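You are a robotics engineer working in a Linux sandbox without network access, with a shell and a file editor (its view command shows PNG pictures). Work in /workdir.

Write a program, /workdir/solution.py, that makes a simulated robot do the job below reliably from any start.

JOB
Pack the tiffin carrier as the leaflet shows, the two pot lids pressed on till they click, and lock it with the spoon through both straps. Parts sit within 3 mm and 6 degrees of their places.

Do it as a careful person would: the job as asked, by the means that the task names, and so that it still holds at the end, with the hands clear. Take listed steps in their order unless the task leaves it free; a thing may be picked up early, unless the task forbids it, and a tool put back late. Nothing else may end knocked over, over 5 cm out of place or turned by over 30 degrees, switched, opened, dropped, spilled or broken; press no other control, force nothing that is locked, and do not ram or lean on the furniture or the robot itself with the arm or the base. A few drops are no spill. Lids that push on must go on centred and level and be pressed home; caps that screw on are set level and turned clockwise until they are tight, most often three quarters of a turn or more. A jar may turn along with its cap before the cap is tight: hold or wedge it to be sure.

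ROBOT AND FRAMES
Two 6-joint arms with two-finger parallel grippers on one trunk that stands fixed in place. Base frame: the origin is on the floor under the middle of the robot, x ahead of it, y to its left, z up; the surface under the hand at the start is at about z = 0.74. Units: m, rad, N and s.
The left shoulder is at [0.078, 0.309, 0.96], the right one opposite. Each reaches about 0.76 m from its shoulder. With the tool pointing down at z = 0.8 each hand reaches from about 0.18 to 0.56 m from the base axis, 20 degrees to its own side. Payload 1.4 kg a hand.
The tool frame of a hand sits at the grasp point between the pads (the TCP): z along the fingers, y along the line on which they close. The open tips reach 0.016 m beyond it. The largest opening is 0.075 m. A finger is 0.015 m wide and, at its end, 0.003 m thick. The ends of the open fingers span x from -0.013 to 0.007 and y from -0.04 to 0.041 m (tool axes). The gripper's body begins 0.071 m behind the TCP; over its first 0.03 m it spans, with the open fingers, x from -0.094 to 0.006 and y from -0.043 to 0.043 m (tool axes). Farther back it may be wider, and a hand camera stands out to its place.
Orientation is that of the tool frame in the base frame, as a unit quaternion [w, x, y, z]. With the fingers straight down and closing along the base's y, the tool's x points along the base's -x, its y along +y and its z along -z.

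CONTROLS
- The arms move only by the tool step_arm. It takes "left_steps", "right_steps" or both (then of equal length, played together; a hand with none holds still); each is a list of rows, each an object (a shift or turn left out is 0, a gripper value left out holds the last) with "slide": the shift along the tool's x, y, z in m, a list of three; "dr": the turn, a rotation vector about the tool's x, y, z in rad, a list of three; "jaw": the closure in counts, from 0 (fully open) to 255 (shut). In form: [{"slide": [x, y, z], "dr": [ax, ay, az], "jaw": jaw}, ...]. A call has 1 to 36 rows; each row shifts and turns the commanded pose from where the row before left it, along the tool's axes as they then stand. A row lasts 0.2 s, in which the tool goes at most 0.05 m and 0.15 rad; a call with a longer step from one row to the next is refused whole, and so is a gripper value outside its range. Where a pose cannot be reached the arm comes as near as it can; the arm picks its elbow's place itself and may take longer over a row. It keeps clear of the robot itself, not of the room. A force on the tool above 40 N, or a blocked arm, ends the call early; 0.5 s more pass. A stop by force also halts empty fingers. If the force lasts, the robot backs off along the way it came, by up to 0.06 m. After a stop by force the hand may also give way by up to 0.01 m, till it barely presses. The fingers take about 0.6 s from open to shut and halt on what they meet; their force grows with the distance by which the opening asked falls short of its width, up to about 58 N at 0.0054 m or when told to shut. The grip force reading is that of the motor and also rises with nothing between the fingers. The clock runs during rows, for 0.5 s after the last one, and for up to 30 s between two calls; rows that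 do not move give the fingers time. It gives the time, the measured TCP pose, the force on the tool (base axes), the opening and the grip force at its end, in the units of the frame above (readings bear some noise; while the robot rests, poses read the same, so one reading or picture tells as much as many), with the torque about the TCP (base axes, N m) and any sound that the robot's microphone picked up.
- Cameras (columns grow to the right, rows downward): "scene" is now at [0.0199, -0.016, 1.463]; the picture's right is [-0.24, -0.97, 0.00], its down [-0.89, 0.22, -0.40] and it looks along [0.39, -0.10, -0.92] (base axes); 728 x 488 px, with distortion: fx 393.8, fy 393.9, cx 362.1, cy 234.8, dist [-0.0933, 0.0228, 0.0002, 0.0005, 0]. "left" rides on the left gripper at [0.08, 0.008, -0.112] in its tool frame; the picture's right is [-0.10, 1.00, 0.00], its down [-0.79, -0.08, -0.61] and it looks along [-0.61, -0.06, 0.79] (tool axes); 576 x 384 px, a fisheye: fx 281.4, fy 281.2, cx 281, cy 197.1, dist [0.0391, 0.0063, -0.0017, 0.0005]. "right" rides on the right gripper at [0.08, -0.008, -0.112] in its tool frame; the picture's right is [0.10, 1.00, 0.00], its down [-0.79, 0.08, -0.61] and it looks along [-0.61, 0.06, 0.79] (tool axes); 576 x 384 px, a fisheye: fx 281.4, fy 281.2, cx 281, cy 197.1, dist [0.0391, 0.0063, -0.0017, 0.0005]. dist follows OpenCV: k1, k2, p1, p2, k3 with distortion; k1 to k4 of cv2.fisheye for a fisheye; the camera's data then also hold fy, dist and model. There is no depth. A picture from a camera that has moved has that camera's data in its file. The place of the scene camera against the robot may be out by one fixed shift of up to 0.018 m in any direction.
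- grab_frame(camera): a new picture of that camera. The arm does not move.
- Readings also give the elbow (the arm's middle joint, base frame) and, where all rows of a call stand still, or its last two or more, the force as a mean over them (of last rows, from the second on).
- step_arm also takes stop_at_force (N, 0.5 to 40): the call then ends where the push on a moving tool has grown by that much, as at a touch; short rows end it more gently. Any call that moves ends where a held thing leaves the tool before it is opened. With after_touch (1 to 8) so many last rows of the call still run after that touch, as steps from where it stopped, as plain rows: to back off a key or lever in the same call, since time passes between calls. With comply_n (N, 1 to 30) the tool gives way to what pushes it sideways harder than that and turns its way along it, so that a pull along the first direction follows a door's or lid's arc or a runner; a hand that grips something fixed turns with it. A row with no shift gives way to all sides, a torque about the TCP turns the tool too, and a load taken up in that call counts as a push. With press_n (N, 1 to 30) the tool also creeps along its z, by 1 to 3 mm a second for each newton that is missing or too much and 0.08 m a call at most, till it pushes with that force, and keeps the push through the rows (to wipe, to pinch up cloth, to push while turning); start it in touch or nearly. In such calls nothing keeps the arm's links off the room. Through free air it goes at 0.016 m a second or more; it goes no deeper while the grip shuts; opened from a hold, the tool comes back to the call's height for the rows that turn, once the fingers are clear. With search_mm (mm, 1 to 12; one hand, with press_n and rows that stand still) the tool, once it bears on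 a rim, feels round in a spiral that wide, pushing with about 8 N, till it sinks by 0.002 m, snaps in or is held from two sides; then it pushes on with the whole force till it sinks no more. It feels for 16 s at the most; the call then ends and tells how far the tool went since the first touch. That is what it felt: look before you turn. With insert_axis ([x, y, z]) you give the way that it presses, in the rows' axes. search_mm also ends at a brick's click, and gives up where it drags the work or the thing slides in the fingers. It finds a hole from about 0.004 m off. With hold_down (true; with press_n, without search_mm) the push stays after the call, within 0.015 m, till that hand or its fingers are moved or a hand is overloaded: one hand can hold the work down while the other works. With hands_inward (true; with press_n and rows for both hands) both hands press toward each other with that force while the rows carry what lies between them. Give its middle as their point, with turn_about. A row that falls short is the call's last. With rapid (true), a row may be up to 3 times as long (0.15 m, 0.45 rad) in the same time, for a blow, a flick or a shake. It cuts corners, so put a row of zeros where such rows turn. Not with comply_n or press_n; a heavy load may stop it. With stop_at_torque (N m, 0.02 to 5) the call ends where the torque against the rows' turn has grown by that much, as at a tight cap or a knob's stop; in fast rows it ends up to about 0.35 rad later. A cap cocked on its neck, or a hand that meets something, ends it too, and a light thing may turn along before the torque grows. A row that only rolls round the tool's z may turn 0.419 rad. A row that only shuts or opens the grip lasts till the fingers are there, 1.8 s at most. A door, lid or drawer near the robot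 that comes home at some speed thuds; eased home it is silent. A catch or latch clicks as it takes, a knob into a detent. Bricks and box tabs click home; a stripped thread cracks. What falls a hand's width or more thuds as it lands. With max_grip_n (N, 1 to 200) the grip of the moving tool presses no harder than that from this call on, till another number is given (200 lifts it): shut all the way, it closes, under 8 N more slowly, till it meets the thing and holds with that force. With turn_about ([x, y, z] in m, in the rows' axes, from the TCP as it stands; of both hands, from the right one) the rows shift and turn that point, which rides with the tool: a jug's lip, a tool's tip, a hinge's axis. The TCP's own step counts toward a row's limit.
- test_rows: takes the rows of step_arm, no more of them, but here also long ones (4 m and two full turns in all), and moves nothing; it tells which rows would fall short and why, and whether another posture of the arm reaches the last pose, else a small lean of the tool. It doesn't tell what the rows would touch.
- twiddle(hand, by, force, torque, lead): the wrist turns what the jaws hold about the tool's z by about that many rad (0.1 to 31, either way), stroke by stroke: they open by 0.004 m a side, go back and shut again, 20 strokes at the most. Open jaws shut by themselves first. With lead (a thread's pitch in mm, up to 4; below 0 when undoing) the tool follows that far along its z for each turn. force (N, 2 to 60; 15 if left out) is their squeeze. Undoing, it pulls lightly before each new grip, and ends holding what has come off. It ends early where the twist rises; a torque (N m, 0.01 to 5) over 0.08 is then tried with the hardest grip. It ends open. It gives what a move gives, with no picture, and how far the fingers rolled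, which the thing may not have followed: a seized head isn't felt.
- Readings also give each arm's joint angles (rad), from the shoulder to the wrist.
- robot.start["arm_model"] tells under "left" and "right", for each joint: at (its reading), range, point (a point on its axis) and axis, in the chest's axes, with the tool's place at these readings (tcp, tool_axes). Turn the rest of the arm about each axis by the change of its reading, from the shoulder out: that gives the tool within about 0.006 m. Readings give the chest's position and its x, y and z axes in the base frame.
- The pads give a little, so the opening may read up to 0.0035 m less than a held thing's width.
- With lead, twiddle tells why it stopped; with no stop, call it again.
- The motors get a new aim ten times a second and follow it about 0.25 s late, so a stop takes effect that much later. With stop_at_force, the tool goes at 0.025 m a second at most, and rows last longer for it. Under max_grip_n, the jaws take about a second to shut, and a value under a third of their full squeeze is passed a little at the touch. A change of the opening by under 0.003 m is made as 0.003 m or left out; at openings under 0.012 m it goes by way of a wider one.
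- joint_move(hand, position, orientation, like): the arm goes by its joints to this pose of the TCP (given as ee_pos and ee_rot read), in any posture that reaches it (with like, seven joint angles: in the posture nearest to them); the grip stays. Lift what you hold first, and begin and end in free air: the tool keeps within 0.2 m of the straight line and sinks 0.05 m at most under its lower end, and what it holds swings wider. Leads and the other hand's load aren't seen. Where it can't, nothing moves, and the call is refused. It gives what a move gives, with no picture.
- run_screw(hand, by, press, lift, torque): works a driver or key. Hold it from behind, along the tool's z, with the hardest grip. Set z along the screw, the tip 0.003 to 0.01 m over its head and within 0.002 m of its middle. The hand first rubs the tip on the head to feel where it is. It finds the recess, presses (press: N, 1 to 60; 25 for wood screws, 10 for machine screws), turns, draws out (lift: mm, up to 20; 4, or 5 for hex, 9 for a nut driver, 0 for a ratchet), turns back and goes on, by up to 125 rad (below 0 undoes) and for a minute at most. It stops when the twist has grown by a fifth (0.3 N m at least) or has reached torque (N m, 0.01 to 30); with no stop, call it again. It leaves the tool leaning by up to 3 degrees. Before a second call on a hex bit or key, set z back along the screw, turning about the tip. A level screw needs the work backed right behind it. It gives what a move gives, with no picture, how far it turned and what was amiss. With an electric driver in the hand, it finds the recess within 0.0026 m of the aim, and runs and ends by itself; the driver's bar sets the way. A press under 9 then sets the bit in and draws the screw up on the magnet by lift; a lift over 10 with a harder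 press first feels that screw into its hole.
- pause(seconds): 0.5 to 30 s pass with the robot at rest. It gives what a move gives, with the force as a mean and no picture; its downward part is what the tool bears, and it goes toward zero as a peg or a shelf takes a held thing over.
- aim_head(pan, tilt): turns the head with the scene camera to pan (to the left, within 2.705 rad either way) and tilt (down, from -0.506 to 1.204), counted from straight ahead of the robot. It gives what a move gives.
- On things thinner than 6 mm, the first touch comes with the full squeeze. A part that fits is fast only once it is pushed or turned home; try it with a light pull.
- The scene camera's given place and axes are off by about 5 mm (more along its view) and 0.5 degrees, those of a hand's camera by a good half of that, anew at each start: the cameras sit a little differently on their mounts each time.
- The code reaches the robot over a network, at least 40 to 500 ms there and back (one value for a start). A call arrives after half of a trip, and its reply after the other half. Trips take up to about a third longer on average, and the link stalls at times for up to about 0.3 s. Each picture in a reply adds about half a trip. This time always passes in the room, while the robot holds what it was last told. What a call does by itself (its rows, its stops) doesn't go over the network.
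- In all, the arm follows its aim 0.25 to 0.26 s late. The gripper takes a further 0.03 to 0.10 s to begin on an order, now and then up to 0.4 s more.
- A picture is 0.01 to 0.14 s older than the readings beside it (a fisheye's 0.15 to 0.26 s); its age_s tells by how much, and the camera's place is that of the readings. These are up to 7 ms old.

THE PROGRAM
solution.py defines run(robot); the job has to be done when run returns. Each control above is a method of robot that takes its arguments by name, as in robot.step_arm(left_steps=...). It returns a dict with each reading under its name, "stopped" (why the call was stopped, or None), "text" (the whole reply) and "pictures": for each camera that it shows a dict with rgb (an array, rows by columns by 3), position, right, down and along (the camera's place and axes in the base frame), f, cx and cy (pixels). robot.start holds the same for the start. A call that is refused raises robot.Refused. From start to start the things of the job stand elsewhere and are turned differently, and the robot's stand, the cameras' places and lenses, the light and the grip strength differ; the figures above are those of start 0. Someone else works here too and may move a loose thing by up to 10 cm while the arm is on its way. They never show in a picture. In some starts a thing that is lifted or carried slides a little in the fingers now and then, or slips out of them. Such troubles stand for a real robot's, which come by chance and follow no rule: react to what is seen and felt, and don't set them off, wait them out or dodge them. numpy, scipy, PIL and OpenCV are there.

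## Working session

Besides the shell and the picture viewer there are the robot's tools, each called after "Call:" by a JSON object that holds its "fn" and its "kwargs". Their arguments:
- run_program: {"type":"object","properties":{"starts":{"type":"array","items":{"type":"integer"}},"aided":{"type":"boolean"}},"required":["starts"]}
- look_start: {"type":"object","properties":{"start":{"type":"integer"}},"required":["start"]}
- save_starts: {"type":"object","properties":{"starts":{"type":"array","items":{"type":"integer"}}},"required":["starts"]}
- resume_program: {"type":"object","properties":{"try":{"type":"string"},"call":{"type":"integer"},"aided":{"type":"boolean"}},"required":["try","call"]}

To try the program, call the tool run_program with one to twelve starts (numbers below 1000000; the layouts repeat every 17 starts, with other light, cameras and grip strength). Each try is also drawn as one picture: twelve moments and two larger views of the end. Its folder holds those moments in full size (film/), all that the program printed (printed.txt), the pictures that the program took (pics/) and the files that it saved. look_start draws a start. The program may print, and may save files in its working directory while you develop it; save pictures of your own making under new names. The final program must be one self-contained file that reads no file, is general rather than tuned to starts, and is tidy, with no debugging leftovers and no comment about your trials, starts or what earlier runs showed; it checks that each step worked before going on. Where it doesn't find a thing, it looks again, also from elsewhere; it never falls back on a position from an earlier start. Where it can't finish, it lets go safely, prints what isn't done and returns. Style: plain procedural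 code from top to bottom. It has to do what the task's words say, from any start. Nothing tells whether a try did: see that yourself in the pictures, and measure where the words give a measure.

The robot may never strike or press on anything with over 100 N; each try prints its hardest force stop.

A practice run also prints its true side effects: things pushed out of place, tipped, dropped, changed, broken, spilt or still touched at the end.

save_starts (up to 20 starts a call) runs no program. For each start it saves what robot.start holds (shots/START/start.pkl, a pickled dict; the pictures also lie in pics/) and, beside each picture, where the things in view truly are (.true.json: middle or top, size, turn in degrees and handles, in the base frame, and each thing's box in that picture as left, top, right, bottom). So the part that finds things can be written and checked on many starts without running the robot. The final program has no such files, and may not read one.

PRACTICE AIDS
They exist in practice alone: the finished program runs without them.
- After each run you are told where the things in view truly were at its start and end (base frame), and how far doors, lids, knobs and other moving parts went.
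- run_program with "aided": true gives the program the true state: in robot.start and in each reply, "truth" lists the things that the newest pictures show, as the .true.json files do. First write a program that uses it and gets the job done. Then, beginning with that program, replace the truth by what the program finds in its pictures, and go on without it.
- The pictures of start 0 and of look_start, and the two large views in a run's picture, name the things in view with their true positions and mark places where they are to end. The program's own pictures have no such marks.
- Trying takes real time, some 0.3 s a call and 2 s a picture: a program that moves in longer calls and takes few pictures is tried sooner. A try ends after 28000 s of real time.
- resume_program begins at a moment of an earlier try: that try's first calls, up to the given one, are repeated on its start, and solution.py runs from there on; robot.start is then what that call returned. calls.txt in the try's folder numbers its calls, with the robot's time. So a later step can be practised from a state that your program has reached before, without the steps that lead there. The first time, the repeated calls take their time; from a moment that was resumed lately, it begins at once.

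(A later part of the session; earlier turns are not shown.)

```bash
cd /workdir; cat src/p5_move.py; cat tools/s16.py; cat tools/s13.py; cat tools/dev.py; cat devrun.py
```

```text
# ---------------------------------------------------------------- moving the arms
# A joint trails its aim by its friction and gives way to loads; the aims sent make up for both.

STIFFNESS = np.array([80, 80, 80, 10, 10, 10])
FRICTION = np.array([4, 4, 4, 6, 6, 5]) * 1e-3
JITTER = np.array([2.2, 3, 3, 2.5, 2.2, 2.2]) * 1e-3
PARKED = np.array([-1.45, -0.38, 1.76, 1.25, 1.57, 0])
SUBSETS = np.array(list(itertools.product((0, 1), repeat=6)))


def read_arms(reply):
    """Takes the joints' readings, made finer by the reading of the tool's position."""
    for hand, arm in arms.items():
        q = np.delete(reply[hand + '_joint angles'], 2)
        frames = links(hand, q)
        tool = frames[6][:3, 3]
        J = adjoint(shift(*-tool))[:3] @ joint_twists(hand, frames).T
        q = q + J.T @ np.linalg.solve(J @ J.T + 0.01 * np.eye(3), reply[hand + '_ee_pos'] - tool)
        loosen_play(hand, q - arm.get('q', q))
        arm.update(q=q, width=reply[hand + '_gripper_width'])


def begin_arms(robot):
    for hand in SIDE:
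        arms[hand] = dict(load=np.zeros(3), load_at=np.zeros(3), bias=np.zeros(6), gap=0.075, way=None)
    read_arms(robot.start)
    take_aims(robot)


def take_aims(robot):
    """Sets the arms' aims to where they stand, so that the aims are known; a stop resets those of both."""
    for hand, arm in arms.items():
        arm['aim'] = aims_for(hand, arm['q'], np.zeros(6), arm['load'])
        T = links(hand, arm['aim'])[6]
        try:
            read_arms(robot.joint_move(hand=hand, position=T[:3, 3].tolist(),
                                       orientation=np.roll(Rotation.from_matrix(T[:3, :3]).as_quat(), 1).tolist()))
        except robot.Refused:
            arm['aim'] = arm['q']


def aims_for(hand, q, way, load):
    """The aims at which joints that move the given way (1, -1 or 0) come to rest at q under a load."""
    arm, frames = arms[hand], links(hand, q)
    twists = joint_twists(hand, frames)
    borne = torques(twists, apply(frames[6], arm['load_at'][None])[..., 0, :], load)
    friction = FRICTION + 0.09 * np.abs(borne + own_weight(frames, twists)) / STIFFNESS
    return np.clip(q + arm['bias'] + way * friction - borne / STIFFNESS, LOWEST + 0.002, HIGHEST - 0.002)


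def paced(path, speed):
    """A path as rows of 0.2 s that speed up and slow down smoothly."""
    along = np.r_[0, np.cumsum(np.maximum(travel(path[1:], path[:-1]), 0.2 * np.abs(np.diff(path, axis=0)).max(1)))]
    count = int(along[-1] / (0.2 * speed) + 0.7) + 1
    pace = np.minimum(np.minimum(np.arange(1, count + 3), np.arange(count + 2, 0, -1)), 3) if count > 1 else np.ones(1)
    marks = along[-1] * np.cumsum(pace) / pace.sum()
    return np.column_stack([np.interp(marks, along, joint) for joint in path.T])


def rows_to(hand, aims):
    """The rows that lead from the present aim through the given ones."""
    rows, T = [], links(hand, arms[hand]['aim'])[6]
    for goal in links(hand, aims)[6]:
        step = to_six(inverse(T) @ goal)
        for left in range(int(max(np.linalg.norm(step[:3]) / 0.048, np.linalg.norm(step[3:]) / 0.145)) + 1, 0, -1):
            step = to_six(inverse(T) @ goal) / left
            rows.append(dict(slide=step[:3].tolist(), dr=step[3:].tolist()))
            T = T @ to_pose(step)
    arms[hand]['aim'] = aims[-1]
    return rows + [{}, {}]


def send(robot, hand, rows, **options):
    """Plays rows and notes any click; a stop by force ends the step."""
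    for first in range(0, len(rows), 36):
        try:
            reply = robot.step_arm(**{hand + '_steps': rows[first:first + 36]}, **options)
        except robot.Refused as refusal:
            take_aims(robot)
            raise Trouble(f'a move of the {hand} hand was refused: {refusal}') from refusal
        read_arms(reply)
        arms[hand]['clicked'] = arms[hand].get('clicked') or any(word in reply.get('heard', '') for word in ('snap', 'click'))
        if reply['stopped'] or 'out of reach' in reply['text']:
            take_aims(robot)
            raise Trouble(f'the {hand} hand was stopped: {reply["stopped"] or "out of reach"}')
    return reply


def learn_bias(hand, wanted, moved):
    """Joints that fell short of where they were sent, or went beyond it, will do much the same next time."""
    arm = arms[hand]
    short = wanted - arm['q']
    unhindered = np.abs(short).max() < 0.018
    arm['bias'] = np.clip(0.92 * arm['bias'] + 0.55 * unhindered * moved * np.clip(short, -0.008, 0.008), -0.012, 0.012)


def jaw_for(gap):
    return int(np.clip(round(255 - gap / 0.075 * 247), 0, 255)) if gap < 0.075 else 0


def drive(robot, hand, path, speed=0.2, load=None, gap=None):
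    """Follows a path, while the load borne and the fingers' opening go over to new values."""
    arm, free = arms[hand], load is None
    goals = paced(np.vstack([arm['q'], path]), speed)
    load = arm['load'] if free else np.array(load, float)
    if len(goals) < 4 and np.linalg.norm(load - arm['load']) > 1:
        goals = np.vstack([goals, goals[[-1, -1, -1]]])
    loads = arm['load'] + np.linspace(0, 1, len(goals) + 1)[1:, None] * (load - arm['load'])
    ways, last = [np.zeros(6)], arm['q']
    for q in goals:
        moving = np.abs(q - last) > 0.0012
        ways.append(np.where(moving, np.sign(q - last), ways[-1]))
        last = np.where(moving, q, last)
    rows = rows_to(hand, aims_for(hand, goals, np.array(ways[1:]), loads))
    if gap is not None and gap != arm['gap']:
        rows[0] = dict(rows[0], jaw=jaw_for(gap))
        arm['gap'] = gap
    arm.update(load=load, wanted=goals[-1])
    send(robot, hand, rows)
    learn_bias(hand, goals[-1], free * 0.6 * np.abs(ways[-1]))


def nudge(robot, hand, step, free=True):
    """A small step of some joints; the others get their aims set so that they stay where they are."""
    arm = arms[hand]
    wanted = arm['wanted'] = arm['q'] + step
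    goals = np.linspace(arm['q'], wanted, int(travel(arm['q'], wanted) / 0.012) + 2)[1:]
    send(robot, hand, rows_to(hand, aims_for(hand, goals, np.sign(step), arm['load'])))
    learn_bias(hand, wanted, free * np.abs(np.sign(step)))


def best_step(hand, nose, goal, tolerance):
    """The joint step that best brings a pose on the hand to a goal; every joint moved adds its jitter."""
    frames = true_links(hand, arms[hand]['q'])
    miss = to_six(inverse(goal) @ frames[6] @ nose) / tolerance
    J = adjoint(inverse(goal)) @ joint_twists(hand, frames).T / tolerance[:, None] * SUBSETS[:, None]
    steps = np.linalg.solve(np.swapaxes(J, 1, 2) @ J + 100 * np.eye(6), (-miss @ J)[..., None])
    costs = ((miss + (J @ steps)[..., 0]) ** 2).sum(1) + 0.5 * ((J * JITTER) ** 2).sum((1, 2))
    return steps[np.argmin(costs), :, 0] * (np.abs(miss).max() > 1)


def settle(robot, hand, nose, goal, tolerance, tries=4):
    """Nudges until the readings put a pose on the hand at its goal; tells whether it was there already."""
    for count in range(tries):
        step = best_step(hand, nose, goal, tolerance)
        if not step.any():
            return count == 0
        nudge(robot, hand, step)
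    return False


def fingers(robot, hand, gap, **options):
    arms[hand]['gap'] = gap
    send(robot, hand, [dict(jaw=jaw_for(gap)), {}, {}], **options)


def cargo_of(hand):
    return next(((name, relative(name, hand)) for name in things if things[name]['carrier'] == hand), None)


def go(robot, hand, goal, gap=None):
    """Takes a free way to a posture."""
    arm, cargo = arms[hand], cargo_of(hand)
    path = route(hand, arm['q'], goal, max(arm['width'], gap or 0), cargo)
    drive(robot, hand, path, 0.12 if cargo else 0.2, gap=gap)


def slide(robot, hand, poses, speed=0.06, load=None):
    """Goes straight through the given poses of the tool."""
    drive(robot, hand, straight(hand, [pose_of(hand), *poses])[1:], speed, load)


def rise(robot, hand, height, speed=0.06):
    """Goes straight up, as far as the joints allow."""
    path = straight(hand, [pose_of(hand), shift(z=height) @ pose_of(hand)], 0.004)
    drive(robot, hand, path[np.minimum.accumulate(joint_room(path) > min(0.03, joint_room(path[0]) - 0.004))], speed)


def park(robot, hand):
    if travel(arms[hand]['q'], PARKED) > 0.03:
        go(robot, hand, PARKED, 0.075)


def picture_of(robot, camera):
    return prepare(robot.grab_frame(camera=camera)['pictures'][camera], camera)


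def look(robot, *cameras):
    """Studies a new picture from each camera; tells for each part in view how well it was found."""
    for name, thing in things.items():
        if thing['carrier'] in SIDE:
            doubt(name, SHAPES[name].get('creep', spread(0.5, 0.5, 0.5, 0.5)), relative(thing['carrier'], name) @ PINCH)
    fits = [entry for camera in cameras for entry in study(picture_of(robot, camera)).items()]
    return {name: dict(fit, share=np.mean([other['share'] for part, other in fits if part == name]))
            for name, fit in sorted(fits, key=lambda entry: entry[1]['good'])}


from dev import *
import devrun
run=sys.argv[1]; call=int(sys.argv[2]); hand=sys.argv[3]
d=glob.glob(f'/workdir/runs/{run}*')[0]
cks=sorted(int(f.split('_')[-1][:-4]) for f in glob.glob(d+'/ck_*.pkl')); ck=max(c for c in cks if c<=call)
devrun.load(f'{d}/ck_{ck}.pkl'); name,way=next_errand(); leg=plan(name,way)
print(name,leg['hand'],leg['cost'],leg['end'][:3,3],heading(leg['end'])/DEG)
for n,cam,pic,before,res in states(run):
    if n==call: restore(before); break
cargo=cargo_of(hand); q=arms[hand]['q']
goal=readings_for(hand,tool_for(hand,name,like(name,poses_of(leg['way'])[0],leg['end'])))
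others=np.vstack([surroundings(cargo[:1]),arm_balls(OTHER[hand],arms[OTHER[hand]]['q'])])
print('q',q,'goal',goal,'room',joint_room(np.array([q,goal])))
print('tight',clearance(hand,np.array([q,goal]),arms[hand]['width'],others,cargo,room['ground'])*1e3)
p=blend(hand,q,goal,cargo); print(clearance(hand,p,arms[hand]['width'],others,cargo,room['ground'])*1e3); print(joint_room(p)); print(np.abs(np.diff(p,axis=0)).max(1))
print(pose_of(name), tilt(pose_of(name))/DEG)
"""plans for all parts from a run's first checkpoint"""
import sys; sys.path.insert(0,'/workdir')
from devrun import *
for run in sys.argv[1:]:
    d=glob.glob(f'/workdir/runs/{run}*')[0]; cks=sorted(glob.glob(d+'/ck_*.pkl'),key=lambda f:(int(''.join(c for c in f.split('/')[-1] if c.isdigit()) or 0)))
    if not cks: print(run,'no ck'); continue
    load(cks[0]); t0=time.time(); legs=0
    for h in SIDE: arms[h].update(q=PARKED)
    print(run,'L',int(d.split('start')[1])%17,'wall %.2f'%room['wall'],missing(),end=': ')
    if missing(): print(); continue
    while not packed('spoon') and legs<40:
        name,way=next_errand(); legs+=1
        try: leg=plan(name,way)
        except Trouble as e: print('FAIL',name,end=' '); set_thing(name,way[-1]['reference'],way[-1]['pose'],0.001); things[name]['packed']=True; continue
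        h=leg['hand']; q=readings_for(h,shift(z=np.array([rise_of(name),0]))@leg['start']@leg['grasp']); b=(q[:,2]-CRANK).min()
        if b<0.65 or leg['cost']>4.5 or name=='spoon': print(f"{name[:3]}{name[-1]} {h[0]} c{leg['cost']:.1f} l{np.arctan2(*( (leg['grasp'][:3,:3].T@UP)[[0,2]]*-1))/DEG:.0f} r{np.arcsin(leg['grasp'][2,1])/DEG:.0f} b{b:.2f} >{leg['way'][-1]['reference'][:3]} |",end=' ',flush=True)
        at=leg['way'][-1]; set_thing(name,at['reference'],at['pose'],0.001); things[name]['packed']=at['reference']!='table'
    print(f'legs {legs} {time.time()-t0:.0f}s',flush=True)
import sys,json,pickle,time,glob
sys.path.insert(0,'/workdir')
import numpy as np, cv2
import core as C
from core import *
from rec import read
np.set_printoptions(precision=2,suppress=True,linewidth=170)
NAMES={'tiffin frame':'frame','green chutney pot':'green pot','red pickle pot':'red pot','carrying handle':'handle','locking spoon':'spoon','green pot lid':'green lid','red pot lid':'red lid'}
def truth_list(items):
    out={};n=0
    for t in items:
        name=NAMES.get(t['name'],t['name'])
        if name=='inner lid': n+=1; name=f'inner lid {n}'
        if name in SHAPES and 'centre' in t:
            out[name]=shift(t['centre'][0],t['centre'][1],t['foot_top_z'][0]-TABLE)@turn('z',t['yaw']*DEG)
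    return out
def layout(start):
    items=[]
    for s in range(start%17,51,17):
        for f in sorted(glob.glob(f'/workdir/shots/{s}/pics/*.true.json'),reverse=True):
            for t in json.load(open(f))['things']:
                if not any(u['name']==t['name'] and np.hypot(u['centre'][0]-t['centre'][0],u['centre'][1]-t['centre'][1])<0.02 for u in items): items.append(t)
    return items
def set_arms(o):
    for h in SIDE:
        q=np.delete(o[h+'_joint angles'],2)
        T=shift(*o[h+'_ee_pos']); w,x,y,z=o[h+'_ee_rot']; T[:3,:3]=Rotation.from_quat([x,y,z,w]).as_matrix()
        if h in arms and 'q' in arms[h] and belief: loosen_play(h,q-arms[h]['q'])
        arms.setdefault(h,dict(load=np.zeros(3),load_at=np.zeros(3)))
        arms[h].update(q=q,width=o[h+'_gripper_width'])
def draw(pic,verdict,scale=2,allthings=False):
    im=cv2.resize((255*(pic['rgb'][:,:,::-1]/255.)**0.7).astype(np.uint8),None,fx=scale,fy=scale,interpolation=cv2.INTER_CUBIC)
    for name,f in verdict.items():
        uv=project(pic,apply(f['pose'],f['edges'][:,:3]))
        for p,h in zip(uv,f['hits']):
            col=((0,255,0) if h>0.5 else (0,0,255)) if f.get('good',True) else ((255,255,0) if h>0.5 else (255,0,255))
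            cv2.circle(im,tuple(((p+0.5)*scale*16-8).round().astype(int)),16,col,-1,cv2.LINE_AA,4)
    if 'clear' in pic:
        m=cv2.resize(pic['clear'],None,fx=scale,fy=scale,interpolation=cv2.INTER_NEAREST); cs,_=cv2.findContours(m,cv2.RETR_LIST,cv2.CHAIN_APPROX_SIMPLE); cv2.drawContours(im,cs,-1,(0,160,255),1)
    return im if pic['camera']=='scene' else im[::-1,::-1].copy()
def sheet(ims,W=1730,f='/workdir/view/a.png'):
    x=y=hh=0; pos=[]
    for im in ims:
        if x+im.shape[1]>W: x=0;y+=hh+2;hh=0
        pos.append((x,y)); x+=im.shape[1]; hh=max(hh,im.shape[0])
    S=np.zeros((y+hh,max(p[0]+im.shape[1] for p,im in zip(pos,ims)),3),np.uint8)
    for im,(x,y) in zip(ims,pos): S[y:y+im.shape[0],x:x+im.shape[1]]=im
    cv2.imwrite(f,S)
def label(im,s): cv2.putText(im,str(s),(5,16),0,0.55,(0,255,255),1); return im
def states(run):
    d=glob.glob(f'/workdir/runs/{run}*')[0]; L=read(d+'/log.pkl'); S=read(d+'/states.pkl'); first=S[0][0]-[l[0] for l in L].index('grab_frame') if L[0][2]['t']>0.5 else 0
    for n,cam,before,res in S:
        o=L[n-first][2] if L[n-first][0]=='grab_frame' else L[0][2]
        if cam in o.get('pictures',{}): yield n,cam,o['pictures'][cam],before,res
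def restore(before):
    for d,s in zip((belief,arms,things),pickle.loads(before)): d.clear(); d.update(s)
    belief['P']=belief['P'].astype(float)
room.update(ground=TABLE,wall=-2,clutter=np.zeros((0,4)))
def survey_pictures(run):
    L=read(glob.glob(f'/workdir/runs/{run}*')[0]+'/log.pkl')
    for n,k,o in L:
        if n!='grab_frame' or 'left_joint angles' in o: set_arms(o)
        if n=='grab_frame': yield prepare(o['pictures'][k['camera']],k['camera'])
"""dev only: logging, overlays, truth initialisation, checkpoints"""
import sys,os,time,pickle,glob,json,traceback
sys.path.insert(0,'/workdir'); sys.path.insert(0,'/workdir/tools')
os.environ['OMP_NUM_THREADS']='1'; os.environ['OPENBLAS_NUM_THREADS']='1'
import numpy as np, cv2
cv2.setNumThreads(1)
import core as C
from core import *
from dev import draw,label,layout,truth_list,NAMES
from rec import Rec
np.set_printoptions(precision=1,suppress=True,linewidth=200)
U=np.r_[[1e3]*3,[1/DEG]*3]
N={'pic':0}; T0=time.time()
def fm(v,d=1): return '['+' '.join(f'{x:.{d}f}' for x in v)+']'
def hook(robot,overlay=True,first=0):
    R=Rec(robot); R.n=first; st=C.study; sd=C.send
    os.makedirs('ov',exist_ok=True); SF=open('states.pkl','wb')
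    def study(p,*a,**k):
        before=pickle.dumps((dict(belief,P=belief['P'].astype(np.float32)),arms,things))
        v=st(p,*a,**k); N['pic']+=1
        pickle.dump((R.n,p['camera'],before,{n:(f['pose'],f['good'],f['share'],things[n]['carrier']) for n,f in v.items()}),SF); SF.flush()
        print(f"   p[{R.n}] {p['camera']}",' '.join(f"{a[:3]}{a[-1]}{'' if f['good'] else '!'}:{f['share']:.2f}/{f['surprise']:.0f}" for a,f in v.items() if not f['good'] or f['surprise']>8 or things[a]['carrier']!='table' or a=='frame'),flush=True)
        if overlay: cv2.imwrite(f"ov/{R.n:04d}{p['camera'][0]}.jpg",label(draw(p,v,1.5),f"{p['camera']} call {R.n}"),[cv2.IMWRITE_JPEG_QUALITY,85])
        return v
    def send(robot,hand,rows,**k):
        r=sd(robot,hand,rows,**k); a=arms[hand]
        txt=r['text']; snd=[l for l in txt.split('\n') if 'sound' in l.lower() or 'hear' in l.lower() or 'short' in l.lower() or 'click' in l.lower()]
        print(f"   m[{R.n}] t={r['t']:.0f} w{time.time()-T0:.0f} c{time.process_time():.0f} {hand[0]} rows {len(rows)} miss {fm((a['q']-a.get('wanted',a['q']))*1e3,0)} bias {fm(a['bias']*1e3,0)} w {a['width']*1e3:.1f} F {fm(r[hand+'_force'])}",*snd,flush=True)
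        return r
    def note(tag,name,at):
        print(f"  {tag}[{R.n}] {name} @{at['reference'][:5]} {at['pose'][0,3]*1e3:.0f},{at['pose'][2,3]*1e3:.0f}: {fm(miss_at(name,at)*U)} +-{fm(uncertainty(name,at['reference'])[:5]*U[:5])}",flush=True)
    def checkpoint(robot,name): save(R,name.replace(' ','_'))
    en=C.enter
    def enter(p,name,place):
        if name in things: print(f"  REENTER[{R.n}] {name} {p['camera']} moved {fm((place[:2,3]-pose_of(name)[:2,3])*1e3,0)} turned {wrap(heading(place)-heading(pose_of(name)),SHAPES[name].get('period',1e-9))/DEG:.0f}",flush=True)
        en(p,name,place)
    C.enter=enter; C.study=study; C.send=send; C.note=note; C.checkpoint=checkpoint
    return R
def which_layout(robot):
    p=np.array(robot.start['right_ee_pos']+robot.start['left_ee_pos'])
    return int(np.argmin([np.abs(p-np.array(o['right_ee_pos']+o['left_ee_pos'])).sum() for o in (pickle.load(open(f'/workdir/shots/{s}/start.pkl','rb')) for s in range(17))]))
def save(R,name):
    pickle.dump((belief,arms,things,dict(room)),open(f'ck_{R.n}.pkl','wb')); print(f' == checkpoint {name} at call {R.n}')
def load(path):
    for d,s in zip((belief,arms,things,room),pickle.load(open(path,'rb'))): d.clear(); d.update(s)
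    room.setdefault('tried',{}); room.setdefault('head',np.array([0.02,-0.016,1.463]))
    for n,t in things.items():
        if t['carrier'] in SHAPES: t.setdefault('packed',True)
    for h,a in arms.items():
        w=a.get('way'); c=cargo_of(h)
        a['way']=WAYS[c[0]] if c and w is not None and (not isinstance(w,list) or w[-1]['reference']!='table') else (w if isinstance(w,list) else None)
def six(T): return to_six(T)*U
def truth_init(lay):
    items=layout(lay)
    for n,T in truth_list(items).items(): set_thing(n,'table',T,spread(1,0.2,0.1,1 if 'period' in SHAPES[n] else 0.01))
    F=pose_of('frame')
    if np.sin(heading(F)+0.5)>0: set_turned('frame',turn('z',np.pi))
    cl=[]
    for t in items:
        if NAMES.get(t['name'],t['name']) in SHAPES or t['name'] in ('inner lid','tiffin leaflet','spoon rest') or 'centre' not in t or t['centre'][1]>0.8: continue
        s=np.array(t['size'])/2
        P=np.column_stack(grid(*[np.linspace(-a,a,int(2*a/0.02)+2) for a in s])); cl.append(apply(shift(*t['centre'])@turn('z',t['yaw']*DEG),P))
    far=max(0.63,max(pose_of(n)[0,3]+0.07 for n in things if -0.42<pose_of(n)[1,3]<0.0))
    cl.append(block_points((far*1e3,),np.arange(-430,0,20),np.arange(740,1010,20)))
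    room['clutter']=balls(np.vstack(cl),0.005)
def first_survey(robot,start):
    for h,s in SIDE.items():
        p=prepare(start['pictures'][h],h); study_fingers(p); C.study(p)
    for h,s in SIDE.items():
        for y,yaw in ((0.12,-0.7),(0.33,0.3)):
            go(robot,h,readings_for(h,shift(0.3,y*s,1.03)@pointing(yaw*s,0.25))); p=picture_of(robot,h); study_fingers(p); C.study(p)
        park(robot,h)
```

```bash
cd /workdir; cat src/p3_filter.py
```

```text
# ---------------------------------------------------------------- what is known, and how well
# The filter's state: for each arm the error of its base, its joints' offsets, their bending under
# weight, their present play and the error of its camera's mount; the scene camera's error; and
# for each part a correction of its pose on whatever carries it (table, hand or frame).

BLOCKS = [(hand, item) for hand in SIDE for item in ('base', 'offset', 'bend', 'play', 'mount')] + ['scene', *SHAPES]
AT = {key: slice(6 * i, 6 * i + 6) for i, key in enumerate(BLOCKS)}
SIZE = 6 * len(BLOCKS)
BENDING = np.array([0, 0.1, 0.2, 1, 1, 1])
PLAY = np.array([3, 2, 2, 3.5, 4, 4]) * 1e-3
belief, arms, things = {}, {}, {}


def forget(key, sigma):
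    belief['x'][AT[key]] = 0
    belief['P'][AT[key], :] = belief['P'][:, AT[key]] = 0
    doubt(key, sigma)


def doubt(key, sigma, axes=np.eye(4)):
    root = adjoint(axes) * sigma
    belief['P'][AT[key], AT[key]] += root @ root.T


def begin_belief():
    belief.update(x=np.zeros(SIZE), P=np.zeros((SIZE, SIZE)))
    things.clear()
    for hand in SIDE:
        doubt((hand, 'base'), spread(7, 5, 1.2, 1.2))
        doubt((hand, 'offset'), np.array([15, 20, 20, 35, 35, 35]) * 1e-3)
        doubt((hand, 'bend'), 0.012)
        belief['x'][AT[hand, 'bend']] = 0.01
        doubt((hand, 'play'), PLAY)
        doubt((hand, 'mount'), spread(1.7, 3.7, 0.27, 0.27))
    doubt('scene', spread(11, 13, 0.6, 0.6))


def loosen_play(hand, travel):
    """Joints that have moved may now lie anywhere in their play."""
    at, keep = AT[hand, 'play'], 0.99 * np.exp(-np.abs(travel) / 0.03)
    belief['x'][at] *= keep
    belief['P'][at, :] *= keep[:, None]
    belief['P'][:, at] *= keep
    doubt((hand, 'play'), PLAY * np.sqrt(1 - keep ** 2))


def set_thing(name, carrier, T, sigma):
    """Enters a part at the pose T on its carrier: 'table', a hand, or another part."""
    things[name] = dict(carrier=carrier, pose=T)
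    forget(name, sigma)


def set_turned(name, T):
    """Gives a part new axes, at the pose T in its old ones."""
    at, back = AT[name], adjoint(inverse(T))
    things[name]['pose'] = things[name]['pose'] @ to_pose(belief['x'][at]) @ T
    belief['x'][at] = 0
    belief['P'][at, :] = back @ belief['P'][at, :]
    belief['P'][:, at] = belief['P'][:, at] @ back.T
    for thing in things.values():
        if thing['carrier'] == name:
            thing['pose'] = inverse(T) @ thing['pose']


def base_error(hand):
    return SHOULDER[hand] @ to_pose(belief['x'][AT[hand, 'base']]) @ inverse(SHOULDER[hand])


def load_torques(hand, frames, twists):
    """The joint torques of what the hand carries and of the push that it exerts."""
    point = apply(frames[6], arms[hand]['load_at'][None])[..., 0, :]
    return torques(twists, point, arms[hand]['load'])


def joint_errors(hand, q):
    """True minus read joint angles, and the torques that bend the joints."""
    frames = links(hand, q)
    twists = joint_twists(hand, frames)
    bending = BENDING * (own_weight(frames, twists) + load_torques(hand, frames, twists))
    x = belief['x']
    return x[AT[hand, 'offset']] + x[AT[hand, 'play']] + x[AT[hand, 'bend']] * bending, bending


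def readings_for(hand, T):
    """The joint readings at which the tool truly has the pose T."""
    q = joints_for(hand, inverse(base_error(hand)) @ T)
    return q - joint_errors(hand, q)[0]


def true_links(hand, q):
    base = base_error(hand)
    return [base @ F for F in links(hand, q + joint_errors(hand, q)[0])]


def located(name):
    """The pose of a hand, a part or the table, and how it moves with the filter's state."""
    J = np.zeros((6, SIZE))
    if name == 'table':
        return shift(z=TABLE), J
    if name in SIDE:
        frames = true_links(name, arms[name]['q'])
        twists = joint_twists(name, frames).T
        J[:, AT[name, 'base']] = adjoint(SHOULDER[name])
        J[:, AT[name, 'offset']] = J[:, AT[name, 'play']] = twists
        J[:, AT[name, 'bend']] = twists * joint_errors(name, arms[name]['q'])[1]
        return frames[6], J
    return carried(located(things[name]['carrier']), things[name]['pose'], name)


def carried(carrier, pose, key):
    T = carrier[0] @ pose @ to_pose(belief['x'][AT[key]])
    J = carrier[1].copy()
    J[:, AT[key]] += adjoint(T)
    return T, J


def pose_of(name):
    return located(name)[0]


def relative(name, reference):
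    return inverse(pose_of(reference)) @ pose_of(name)


def uncertainty(name, reference):
    """Standard deviations of a part's pose against another, in the part's own axes."""
    T, J = located(name)
    J = adjoint(inverse(T)) @ (J - located(reference)[1])
    return np.sqrt(np.abs(np.diag(J @ belief['P'] @ J.T)))


def standing(name, sideways, yaw_deg):
    """The doubt about a part that stands on the table; the spoon may lie on its rest or beside it."""
    return spread(sideways, 0.2, 0.1, yaw_deg) + SHAPES[name].get('unsteady', 0)


def lay_flat(name):
    """Tells the filter that a part stands level on the table."""
    T, J = located(name)
    J = (adjoint(inverse(T)) @ J)[2:5]
    level = shift(z=TABLE - T[2, 3]) @ upright(T)
    gain = belief['P'] @ J.T @ np.linalg.inv(J @ belief['P'] @ J.T + np.diag(standing(name, 0, 0)[2:5] ** 2))
    belief['x'] += gain @ to_six(inverse(T) @ level)[2:5]
    belief['P'] -= gain @ J @ belief['P']


# ---------------------------------------------------------------- pictures

def prepare(picture, camera):
    picture = dict(picture, camera=camera)
    picture['image'] = cv2.GaussianBlur(picture['rgb'].astype(np.float32), (0, 0), 0.8)
    picture['given'] = shift(*picture['position'])
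    axes = np.column_stack([picture['right'], picture['down'], picture['along']])
    picture['given'][:3, :3] = Rotation.from_matrix(axes).as_matrix()
    return picture


def camera_located(picture):
    if picture['camera'] == 'scene':
        return carried((np.eye(4), np.zeros((6, SIZE))), picture['given'], 'scene')
    hand = picture['camera']
    return carried(located(hand), MOUNT[hand], (hand, 'mount'))


def project(picture, X):
    k = picture['dist']
    if picture['model'] == 'fisheye':
        r = np.hypot(X[..., 0], X[..., 1]) + 1e-12
        t = np.arctan2(r, X[..., 2])
        scale = t * np.polyval([k[3], k[2], k[1], k[0], 1], np.minimum(t * t, 2.5)) / r
        x, y = X[..., 0] * scale, X[..., 1] * scale
    else:
        a, b = np.moveaxis(X[..., :2] / np.maximum(X[..., 2:], 1e-3), -1, 0)
        r2 = a * a + b * b
        scale = np.polyval([k[4], k[1], k[0], 1], r2)
        x = a * scale + 2 * k[2] * a * b + k[3] * (r2 + 2 * a * a)
        y = b * scale + k[2] * (r2 + 2 * b * b) + 2 * k[3] * a * b
    return np.stack([picture['f'] * x + picture['cx'], picture['fy'] * y + picture['cy']], -1)


def sample(image, uv):
    return cv2.remap(image, np.clip(uv, -9, 9999).astype(np.float32), None, cv2.INTER_LINEAR)


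def open_view(picture):
    """Pixels that show the room: inside the lens's circle and clear of the camera's own hand."""
    rows, columns = picture['rgb'].shape[:2]
    clear = np.zeros((rows, columns), np.uint8)
    clear[3:-3, 3:-3] = 1
    hand = picture['camera']
    if hand in SIDE:
        v, u = np.indices(clear.shape)
        clear[np.hypot(u - picture['cx'], v - picture['cy']) > 1.06 * picture['f']] = 0
        if picture.get('fingers'):
            return clear
        eye = inverse(MOUNT[hand] @ to_pose(belief['x'][AT[hand, 'mount']]))
        for piece, aside in hand_pieces(arms[hand]['width']):
            uv = project(picture, apply(eye @ shift(y=aside), piece['outline']))
            cv2.fillConvexPoly(clear, cv2.convexHull(uv.round().astype(np.int32)), 0)
    return cv2.erode(clear, np.ones((5, 5), np.uint8))


def crosses_convex(planes, start, ends):
    """Which of the lines from start to the ends pass through a convex piece."""
    a, b = planes[:, :3] @ start + planes[:, 3], ends @ planes[:, :3].T + planes[:, 3]
    at = a / (a - b + 1e-12)
    enters = np.where(a > 0, np.where(b > 0, 2, at), 0).max(1)
    leaves = np.where((a <= 0) & (b > 0), at, 1).min(1)
    return enters < leaves


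def crosses_shape(shape, start, ends):
    start, ends = start / MM, ends / MM
    way, hit = ends - start, np.zeros(len(ends), bool)
    for radius, z in shape.get('discs', ()):
        t = (z - start[2]) / (way[:, 2] + 1e-9)
        hit |= (t > 0) & (t < 1) & (np.linalg.norm(start[:2] + t[:, None] * way[:, :2], axis=1) < radius)
    for radius, low, high in shape.get('walls', ()):
        a, b = (way[:, :2] ** 2).sum(1) + 1e-9, way[:, :2] @ start[:2]
        root = b * b - a * (start[:2] @ start[:2] - radius ** 2)
        for t in (-b + np.sqrt(np.abs(root)) * np.array([[-1], [1]])) / a:
            z = start[2] + t * way[:, 2]
            hit |= (root > 0) & (t > 0) & (t < 1) & (z > low) & (z < high)
    for low, high in shape.get('boxes', ()):
        hit |= crosses_convex(np.c_[np.vstack([-np.eye(3), np.eye(3)]), np.r_[low, np.negative(high)]], start, ends)
    return hit


def rod_distance(points, starts, ends):
    """Distances from points (..., n, 3) to rods (..., m, 3), as (..., n, m)."""
    way = (ends - starts)[..., None, :, :]
    to = points[..., :, None, :] - starts[..., None, :, :]
    t = np.clip((to * way).sum(-1) / ((way * way).sum(-1) + 1e-12), 0, 1)
    return np.linalg.norm(to - t[..., None] * way, axis=-1)


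def blockers(camera):
    """Everything that can stand in a camera's view, with its present pose."""
    parts = {name: inverse(pose_of(name)) for name in things}
    hands = [(hand, true_links(hand, arms[hand]['q'])) for hand in SIDE if hand != camera]
    return parts, hands


def behind_stand(points, eye):
    """How deep points lie in the strip that the robot's stand hides from an eye."""
    front = STAND_FRONT + 0.008
    slope = np.maximum(front - eye[..., 0], 0) / np.maximum(eye[..., 2] - STAND_TOP, 0.005)
    return np.where(points[..., 2] < STAND_TOP, front + slope * (STAND_TOP - points[..., 2]) - points[..., 0], -1)


def hidden(points, eye, in_view):
    ends = points + unit(eye - points) * 1.5 * MM
    hit = behind_stand(points, eye) > 0
    middle = points.mean(0, keepdims=True)
    extent = np.linalg.norm(points - middle, axis=1).max()
    for name, back in in_view[0].items():
        shape, local = SHAPES[name], apply(back, np.vstack([eye, middle]))
        if rod_distance(UP[None] * shape['height'] * MM / 2, local[:1], local[1:]) < extent + 0.14:
            hit |= crosses_shape(shape, local[0], apply(back, ends))
    for hand, frames in in_view[1]:
        for piece, aside in hand_pieces(arms[hand]['width']):
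            back = inverse(frames[6] @ shift(y=aside))
            hit |= crosses_convex(piece['planes'] - (0, 0, 0, 2 * MM), apply(back, eye[None])[0], apply(back, ends))
        starts, stops, radii = arm_rods(hand, frames)
        balls = (starts + np.linspace(0, 1, 8)[:, None, None] * (stops - starts)).reshape(-1, 3)
        hit |= (rod_distance(balls, eye[None], ends) < np.tile(radii, 8)[:, None] + 3 * MM).any(0)
    return hit


def outline_of(name):
    on_table = name not in things or things[name]['carrier'] == 'table'
    return SHAPES[name]['edges' if on_table or 'aloft' not in SHAPES[name] else 'aloft']


def facing(edges, T):
    """The edge samples that a camera can see on a lone part whose pose in it is T."""
    view = unit(inverse(T)[:3, 3] - edges[:, :3])
    return ((edges[:, 6:9] * view).sum(1) > 0) & (edges[:, 15] * (edges[:, 9:12] * view).sum(1) <= 0)


def in_picture(picture, edges, T):
    """Pixels and outward normals of edge samples, and their shift by a small motion of the part."""
    X = apply(T, edges[:, :3])
    uv = project(picture, X)
    slope = np.stack([project(picture, X + 1e-5 * axis) - uv for axis in np.eye(3)], -1) / 1e-5
    tangent, outward = [(slope @ (edges[:, i:i + 3] @ T[:3, :3].T)[..., None])[..., 0] for i in (3, 9)]
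    normal = unit(tangent[:, ::-1] * (1, -1))
    normal *= np.where((normal * outward).sum(1) < 0, -1, 1)[:, None]
    along = (normal[:, None] @ slope)[:, 0]
    return uv + normal * edges[:, 17:18], normal, np.hstack([along, np.cross(X, along)]), slope


def visible_edges(picture, edges, T, eye, in_view):
    edges = edges[facing(edges, T)]
    X = apply(T, edges[:, :3])
    edges = edges[(X[:, 2] > 0.02) & (sample(picture['clear'], project(picture, X)[None])[0] > 0)] if len(X) else edges
    if len(edges) and in_view:
        edges = edges[~hidden(apply(eye @ T, edges[:, :3]), eye[:3, 3], in_view)]
    return against_background(edges, eye @ T, eye[:3, 3]) if in_view else edges


def against_background(edges, T, eye):
    """Steel is known to be brighter than the table only; before wall or leaflet any contrast counts."""
    ray = apply(T, edges[:, :3]) - eye
    behind = eye + ray * ((TABLE - eye[2]) / np.minimum(ray[:, 2], -1e-6))[:, None]
    off_table = (behind[:, 0] > 0.62) | (behind[:, 0] < STAND_FRONT) | (behind[:, 1] < -0.75)
    silhouette = ((edges[:, 9:12] @ T[:3, :3].T) * ray).sum(1) > 0
    edges = edges.copy()
    edges[off_table & silhouette & (edges[:, 12] == 1), 12] = 0
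    return edges


def contrast(picture, edges, uv, normal, half):
    """The step in colour across each edge sample, at the pixels uv (samples, places, 2)."""
    across = half * normal.reshape(len(uv), -1, 2)
    step = sample(picture['image'], uv - across) - sample(picture['image'], uv + across)
    colour = edges[:, None, 12:15]
    return np.where(colour.any(-1), (step * colour).sum(-1), np.linalg.norm(step, axis=-1) * 0.7)


def best_shifts(picture, edges, uv, normal, scatter):
    """The few shifts in the picture, within the expected scatter, that suit an outline best."""
    reach = np.clip(3.5 * np.sqrt(np.diag(scatter)), 2, 50)
    stride = 1.0 if reach.max() < 15 else 1.5
    us, vs = [np.arange(-int(r / stride), int(r / stride) + 1) * stride for r in reach]
    shifts = np.column_stack(grid(us, vs))
    few = slice(None, None, len(edges) // 70 + 1)
    steps = contrast(picture, edges[few], uv[few, None] + shifts, normal[few], 1.5)
    weight = np.where(edges[few, 16], 1, 0.4)
    score = weight @ np.tanh(steps / 20) / weight.sum()
    score -= 0.01 * ((shifts @ np.linalg.inv(scatter + np.eye(2))) * shifts).sum(1)
    score = score.reshape(len(us), len(vs)).astype(np.float32)
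    peaks = np.flatnonzero(score >= cv2.dilate(score, np.ones((5, 5), np.uint8)))
    return shifts[peaks[np.argsort(-score.ravel()[peaks])[:3]]]


def edge_offsets(picture, edges, uv, normal, reach):
    """How far along its normal each sample's edge is found, and how clearly (0 to 1)."""
    offsets = np.arange(-reach - 0.5, reach + 0.6, 0.5)
    steps = contrast(picture, edges, uv[:, None] + normal[:, None] * offsets[:, None], normal, 0.6)
    middle = steps[:, 1:-1]
    peaks = np.where((middle >= steps[:, :-2]) & (middle >= steps[:, 2:]), middle, 0)
    best = np.argmax(np.sqrt(np.maximum(peaks, 0)) * np.exp(-0.7 * (offsets[1:-1] / reach) ** 2), 1)
    rows = np.arange(len(edges))
    a, b, c = steps[rows, best], steps[rows, best + 1], steps[rows, best + 2]
    place = offsets[best + 1] + 0.5 * np.clip(0.5 * (a - c) / (a - 2 * b + c - 1e-9), -0.5, 0.5)
    return place, np.clip((peaks[rows, best] - 2.5) / 4, 0, 1)


def fit_outline(picture, edges, T, prior, motion, reaches):
    """Refines the small motion that lays an outline on its edges; prior is its covariance."""
    for reach in reaches:
        uv, normal, J, _ = in_picture(picture, edges, to_pose(motion) @ T)
        offset, clarity = edge_offsets(picture, edges, uv, normal, reach)
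        # blur widens or shifts a whole outline a little: three nuisance terms allow for that
        nuisance = np.c_[0.3 * np.ones(len(uv)), 0.12 * normal]
        A, wanted, residual = np.hstack([J, nuisance]), offset + J @ motion, offset
        covariance = np.eye(9)
        covariance[:6, :6] = prior
        for scale in (0.6 * reach, 0.35 * reach, 0.3 * reach):
            weight = clarity / (1 + (residual / scale) ** 2) ** 2 / 0.45 ** 2
            H, b = A.T @ (A * weight[:, None]), A.T @ (weight * wanted)
            pull = np.linalg.solve(np.eye(9) + H @ covariance, b)
            residual = wanted - A @ covariance @ pull
        motion = (covariance @ pull)[:6]
    through = H[:6, 6:] @ np.linalg.inv(H[6:, 6:] + np.eye(3))
    found = clarity * (np.abs(residual) < 0.8)
    needed = edges[:, 16] if edges[:, 16].sum() >= 10 else np.ones(len(edges))
    return dict(motion=motion, H=H[:6, :6] - through @ H[6:, :6], pull=pull[:6], surprise=pull[:6] @ motion,
                found=found.sum(), share=found @ needed / needed.sum(), edges=edges, residual=residual, hits=found)


def match(picture, edges, where, in_view):
    """Looks for an outline near where the filter expects it; None if too little of it is in view."""
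    eye, eye_slope = camera_located(picture)
    T = inverse(eye) @ where[0]
    J = adjoint(inverse(eye)) @ (where[1] - eye_slope)
    prior = J @ belief['P'] @ J.T
    seen = visible_edges(picture, edges, T, eye, in_view)
    if len(seen) < 14:
        return None
    uv, normal, normal_slope, slope = in_picture(picture, seen, T)
    X = apply(T, seen[:, :3])
    drift = np.concatenate([slope, np.cross(X[:, None], slope)], -1).mean(0)
    scatter = drift @ prior @ drift.T
    wobble = np.sqrt(((normal_slope @ prior) * normal_slope).sum(1).max())
    starts, reaches = [np.zeros(6)], (2.5, 2, 1.5)
    if wobble > 1.0:
        gain = prior @ drift.T @ np.linalg.inv(scatter + 0.1 * np.eye(2))
        starts += [gain @ step for step in best_shifts(picture, seen, uv, normal, scatter)]
        reaches = (6, 4, 3, 2) if wobble > 3 else (3, 2)
    fits = [fit_outline(picture, seen, T, prior, start, reaches) for start in starts]
    fit = max(fits, key=lambda f: f['found'] * (1 - 0.005 * f['surprise']))
    if wobble > 1.0:
        seen = visible_edges(picture, edges, to_pose(fit['motion']) @ T, eye, None)
        if len(seen) and in_view:
            seen = against_background(seen[~hidden(apply(eye @ T, seen[:, :3]), eye[:3, 3], in_view)], eye @ T, eye[:3, 3])
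        if len(seen) < 14:
            return None
        fit = fit_outline(picture, seen, T, prior, fit['motion'], (2, 1.5))
    return dict(fit, J=J, prior=prior, pose=to_pose(fit['motion']) @ T)


def refit(picture, name, pose, sigma, in_view):
    """Fits a part's outline from a guess at its pose in the room, whatever the filter holds of it."""
    eye = camera_located(picture)[0]
    T = inverse(eye) @ pose
    prior = adjoint(T) @ np.diag(sigma ** 2) @ adjoint(T).T
    others = ({other: entry for other, entry in in_view[0].items() if other != name}, in_view[1])
    others[0][name] = inverse(pose)
    seen = visible_edges(picture, outline_of(name), T, eye, others)
    if len(seen) < 14:
        return dict(found=0, share=0)
    fit = fit_outline(picture, seen, T, prior, np.zeros(6), (4, 3, 2, 1.5))
    return dict(fit, pose=to_pose(fit['motion']) @ T, place=eye @ to_pose(fit['motion']) @ T)


def likeliest(picture, name, poses, edges, count):
    """Of many poses of a part in the room, the few distinct ones whose edges meet the most contrast."""
    Ts = inverse(camera_located(picture)[0]) @ poses
    uv, ahead, out = [np.swapaxes(project(picture, apply(Ts, edges[:, :3] + step)), 0, 1)
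                      for step in (0, 1e-4 * edges[:, 3:6], 1e-4 * edges[:, 9:12])]
    normal = unit((ahead - uv)[..., ::-1] * (1, -1))
    normal *= np.sign((normal * (out - uv)).sum(-1, keepdims=True))
    score = (np.tanh(contrast(picture, edges, uv, normal, 1.5) / 20) * sample(picture['clear'], uv)).sum(0)
    chosen = []
    for _ in range(count):
        chosen.append(np.argmax(score))
        score[np.linalg.norm(uv - uv[:, chosen[-1:]], axis=-1).mean(0) < 4] = -np.inf
    return poses[chosen]


def best_refit(picture, name, guesses, sigma, in_view):
    return max((refit(picture, name, guess, sigma, in_view) for guess in guesses), key=lambda fit: fit['found'])


def after_slip(picture, name, fit, in_view):
    """The best fit of a held part, had it slid or swung between the fingers; a tier slides round its own axis."""
    eye, T, edges = camera_located(picture)[0], pose_of(name), fit['edges']
    root = adjoint(relative(things[name]['carrier'], name) @ PINCH) * (5 * MM, 0.3 * MM, 4.5 * MM, DEG, 5 * DEG, 2 * DEG)
    if name in TIERS:
        root[:, 0] = (0, 0, 0, 0, 0, 5 * DEG)
    slips = (np.clip(rng.normal(size=(30000, 6)), -2, 2) * rng.uniform(0.3, 1.1, (30000, 1))) @ root.T
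    uv, normal, slope, _ = in_picture(picture, edges, inverse(eye) @ T)
    steps = np.tanh(contrast(picture, edges, uv[:, None] + normal[:, None] * np.arange(-40, 41)[:, None], normal, 1.5) / 20)
    offsets = np.clip(slope @ adjoint(inverse(eye) @ T) @ slips.T + 40.5, 0, 80).astype(int)
    best = np.argsort(-np.take_along_axis(steps, offsets, 1).sum(0))[:400]
    guesses = likeliest(picture, name, T @ np.array([to_pose(slip) for slip in slips[best]]), edges, 4)
    return best_refit(picture, name, guesses, spread(2, 2, 2, 3), in_view)


def absorb(fit):
    spill = belief['P'] @ fit['J'].T
    belief['x'] += spill @ fit['pull']
    P = belief['P'] - spill @ np.linalg.solve(np.eye(6) + fit['H'] @ fit['prior'], fit['H']) @ spill.T
    belief['P'] = (P + P.T) / 2


def misses(fit):
    return len(fit['edges']) - fit['found']


def outdoes(other, fit):
    """Whether a fit from another guess is clearly better, or as good as one that had to be strained."""
    if other['share'] < 0.55 or fit['surprise'] > 30:
        return other['share'] > 0.55 and other['found'] > 0.9 * fit['found']
    return other['found'] > 1.08 * fit['found'] + 9 and misses(other) < misses(fit) - 6


def convincing(fit, share=0.55):
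    return fit is not None and fit['share'] > share and fit['found'] > 12 and fit['surprise'] < 30


def study(picture):
    """Updates the filter from a picture; tells for each part in view whether it was found."""
    picture['clear'] = open_view(picture)
    eye = camera_located(picture)[0]

    def prominence(name):
        X = apply(inverse(eye) @ pose_of(name), np.zeros((1, 3)))[0]
        return min(SHAPES[name]['radius'], 57) / np.linalg.norm(X) / (1 + 500 * uncertainty(name, 'table')[2])

    verdict, in_view = {}, blockers(picture['camera'])
    for name in sorted((name for name in things if not things[name].get('covered')), key=prominence, reverse=True):
        fit = match(picture, outline_of(name), located(name), in_view)
        hand = things[name]['carrier']
        if hand == picture['camera'] and fit is not None and (misses(fit) > 6 or not convincing(fit)):
            other = after_slip(picture, name, fit, in_view)
            if outdoes(other, fit):
                note_slip(name, fit, other)
                set_thing(name, hand, inverse(pose_of(hand)) @ other['place'], spread(1.5, 1.5, 1.5, 1.5))
                in_view = blockers(hand)
                fit = match(picture, outline_of(name), located(name), in_view)
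        if fit is not None:
            verdict[name] = dict(fit, good=convincing(fit, 0.55 if outline_of(name) is SHAPES[name]['edges'] else 0.4))
            if verdict[name]['good']:
                absorb(fit)
                in_view = blockers(picture['camera']) if fit['surprise'] > 1 else in_view
    return verdict


def study_fingers(picture):
    """Finds how a camera sits on its hand, from the outline of the open fingers."""
    hand = picture['camera']
    picture['clear'] = open_view(dict(picture, fingers=True))
    fit = match(picture, finger_edges(hand), located(hand), None)
    if convincing(fit):
        absorb(fit)
    return fit


def note_slip(name, fit, other):
    print('   SLIP', name, round(fit['found']), round(other['found']), (to_six(inverse(pose_of(name)) @ other['place']) * (1e3, 1e3, 1e3, 57, 57, 57)).round(1))
```

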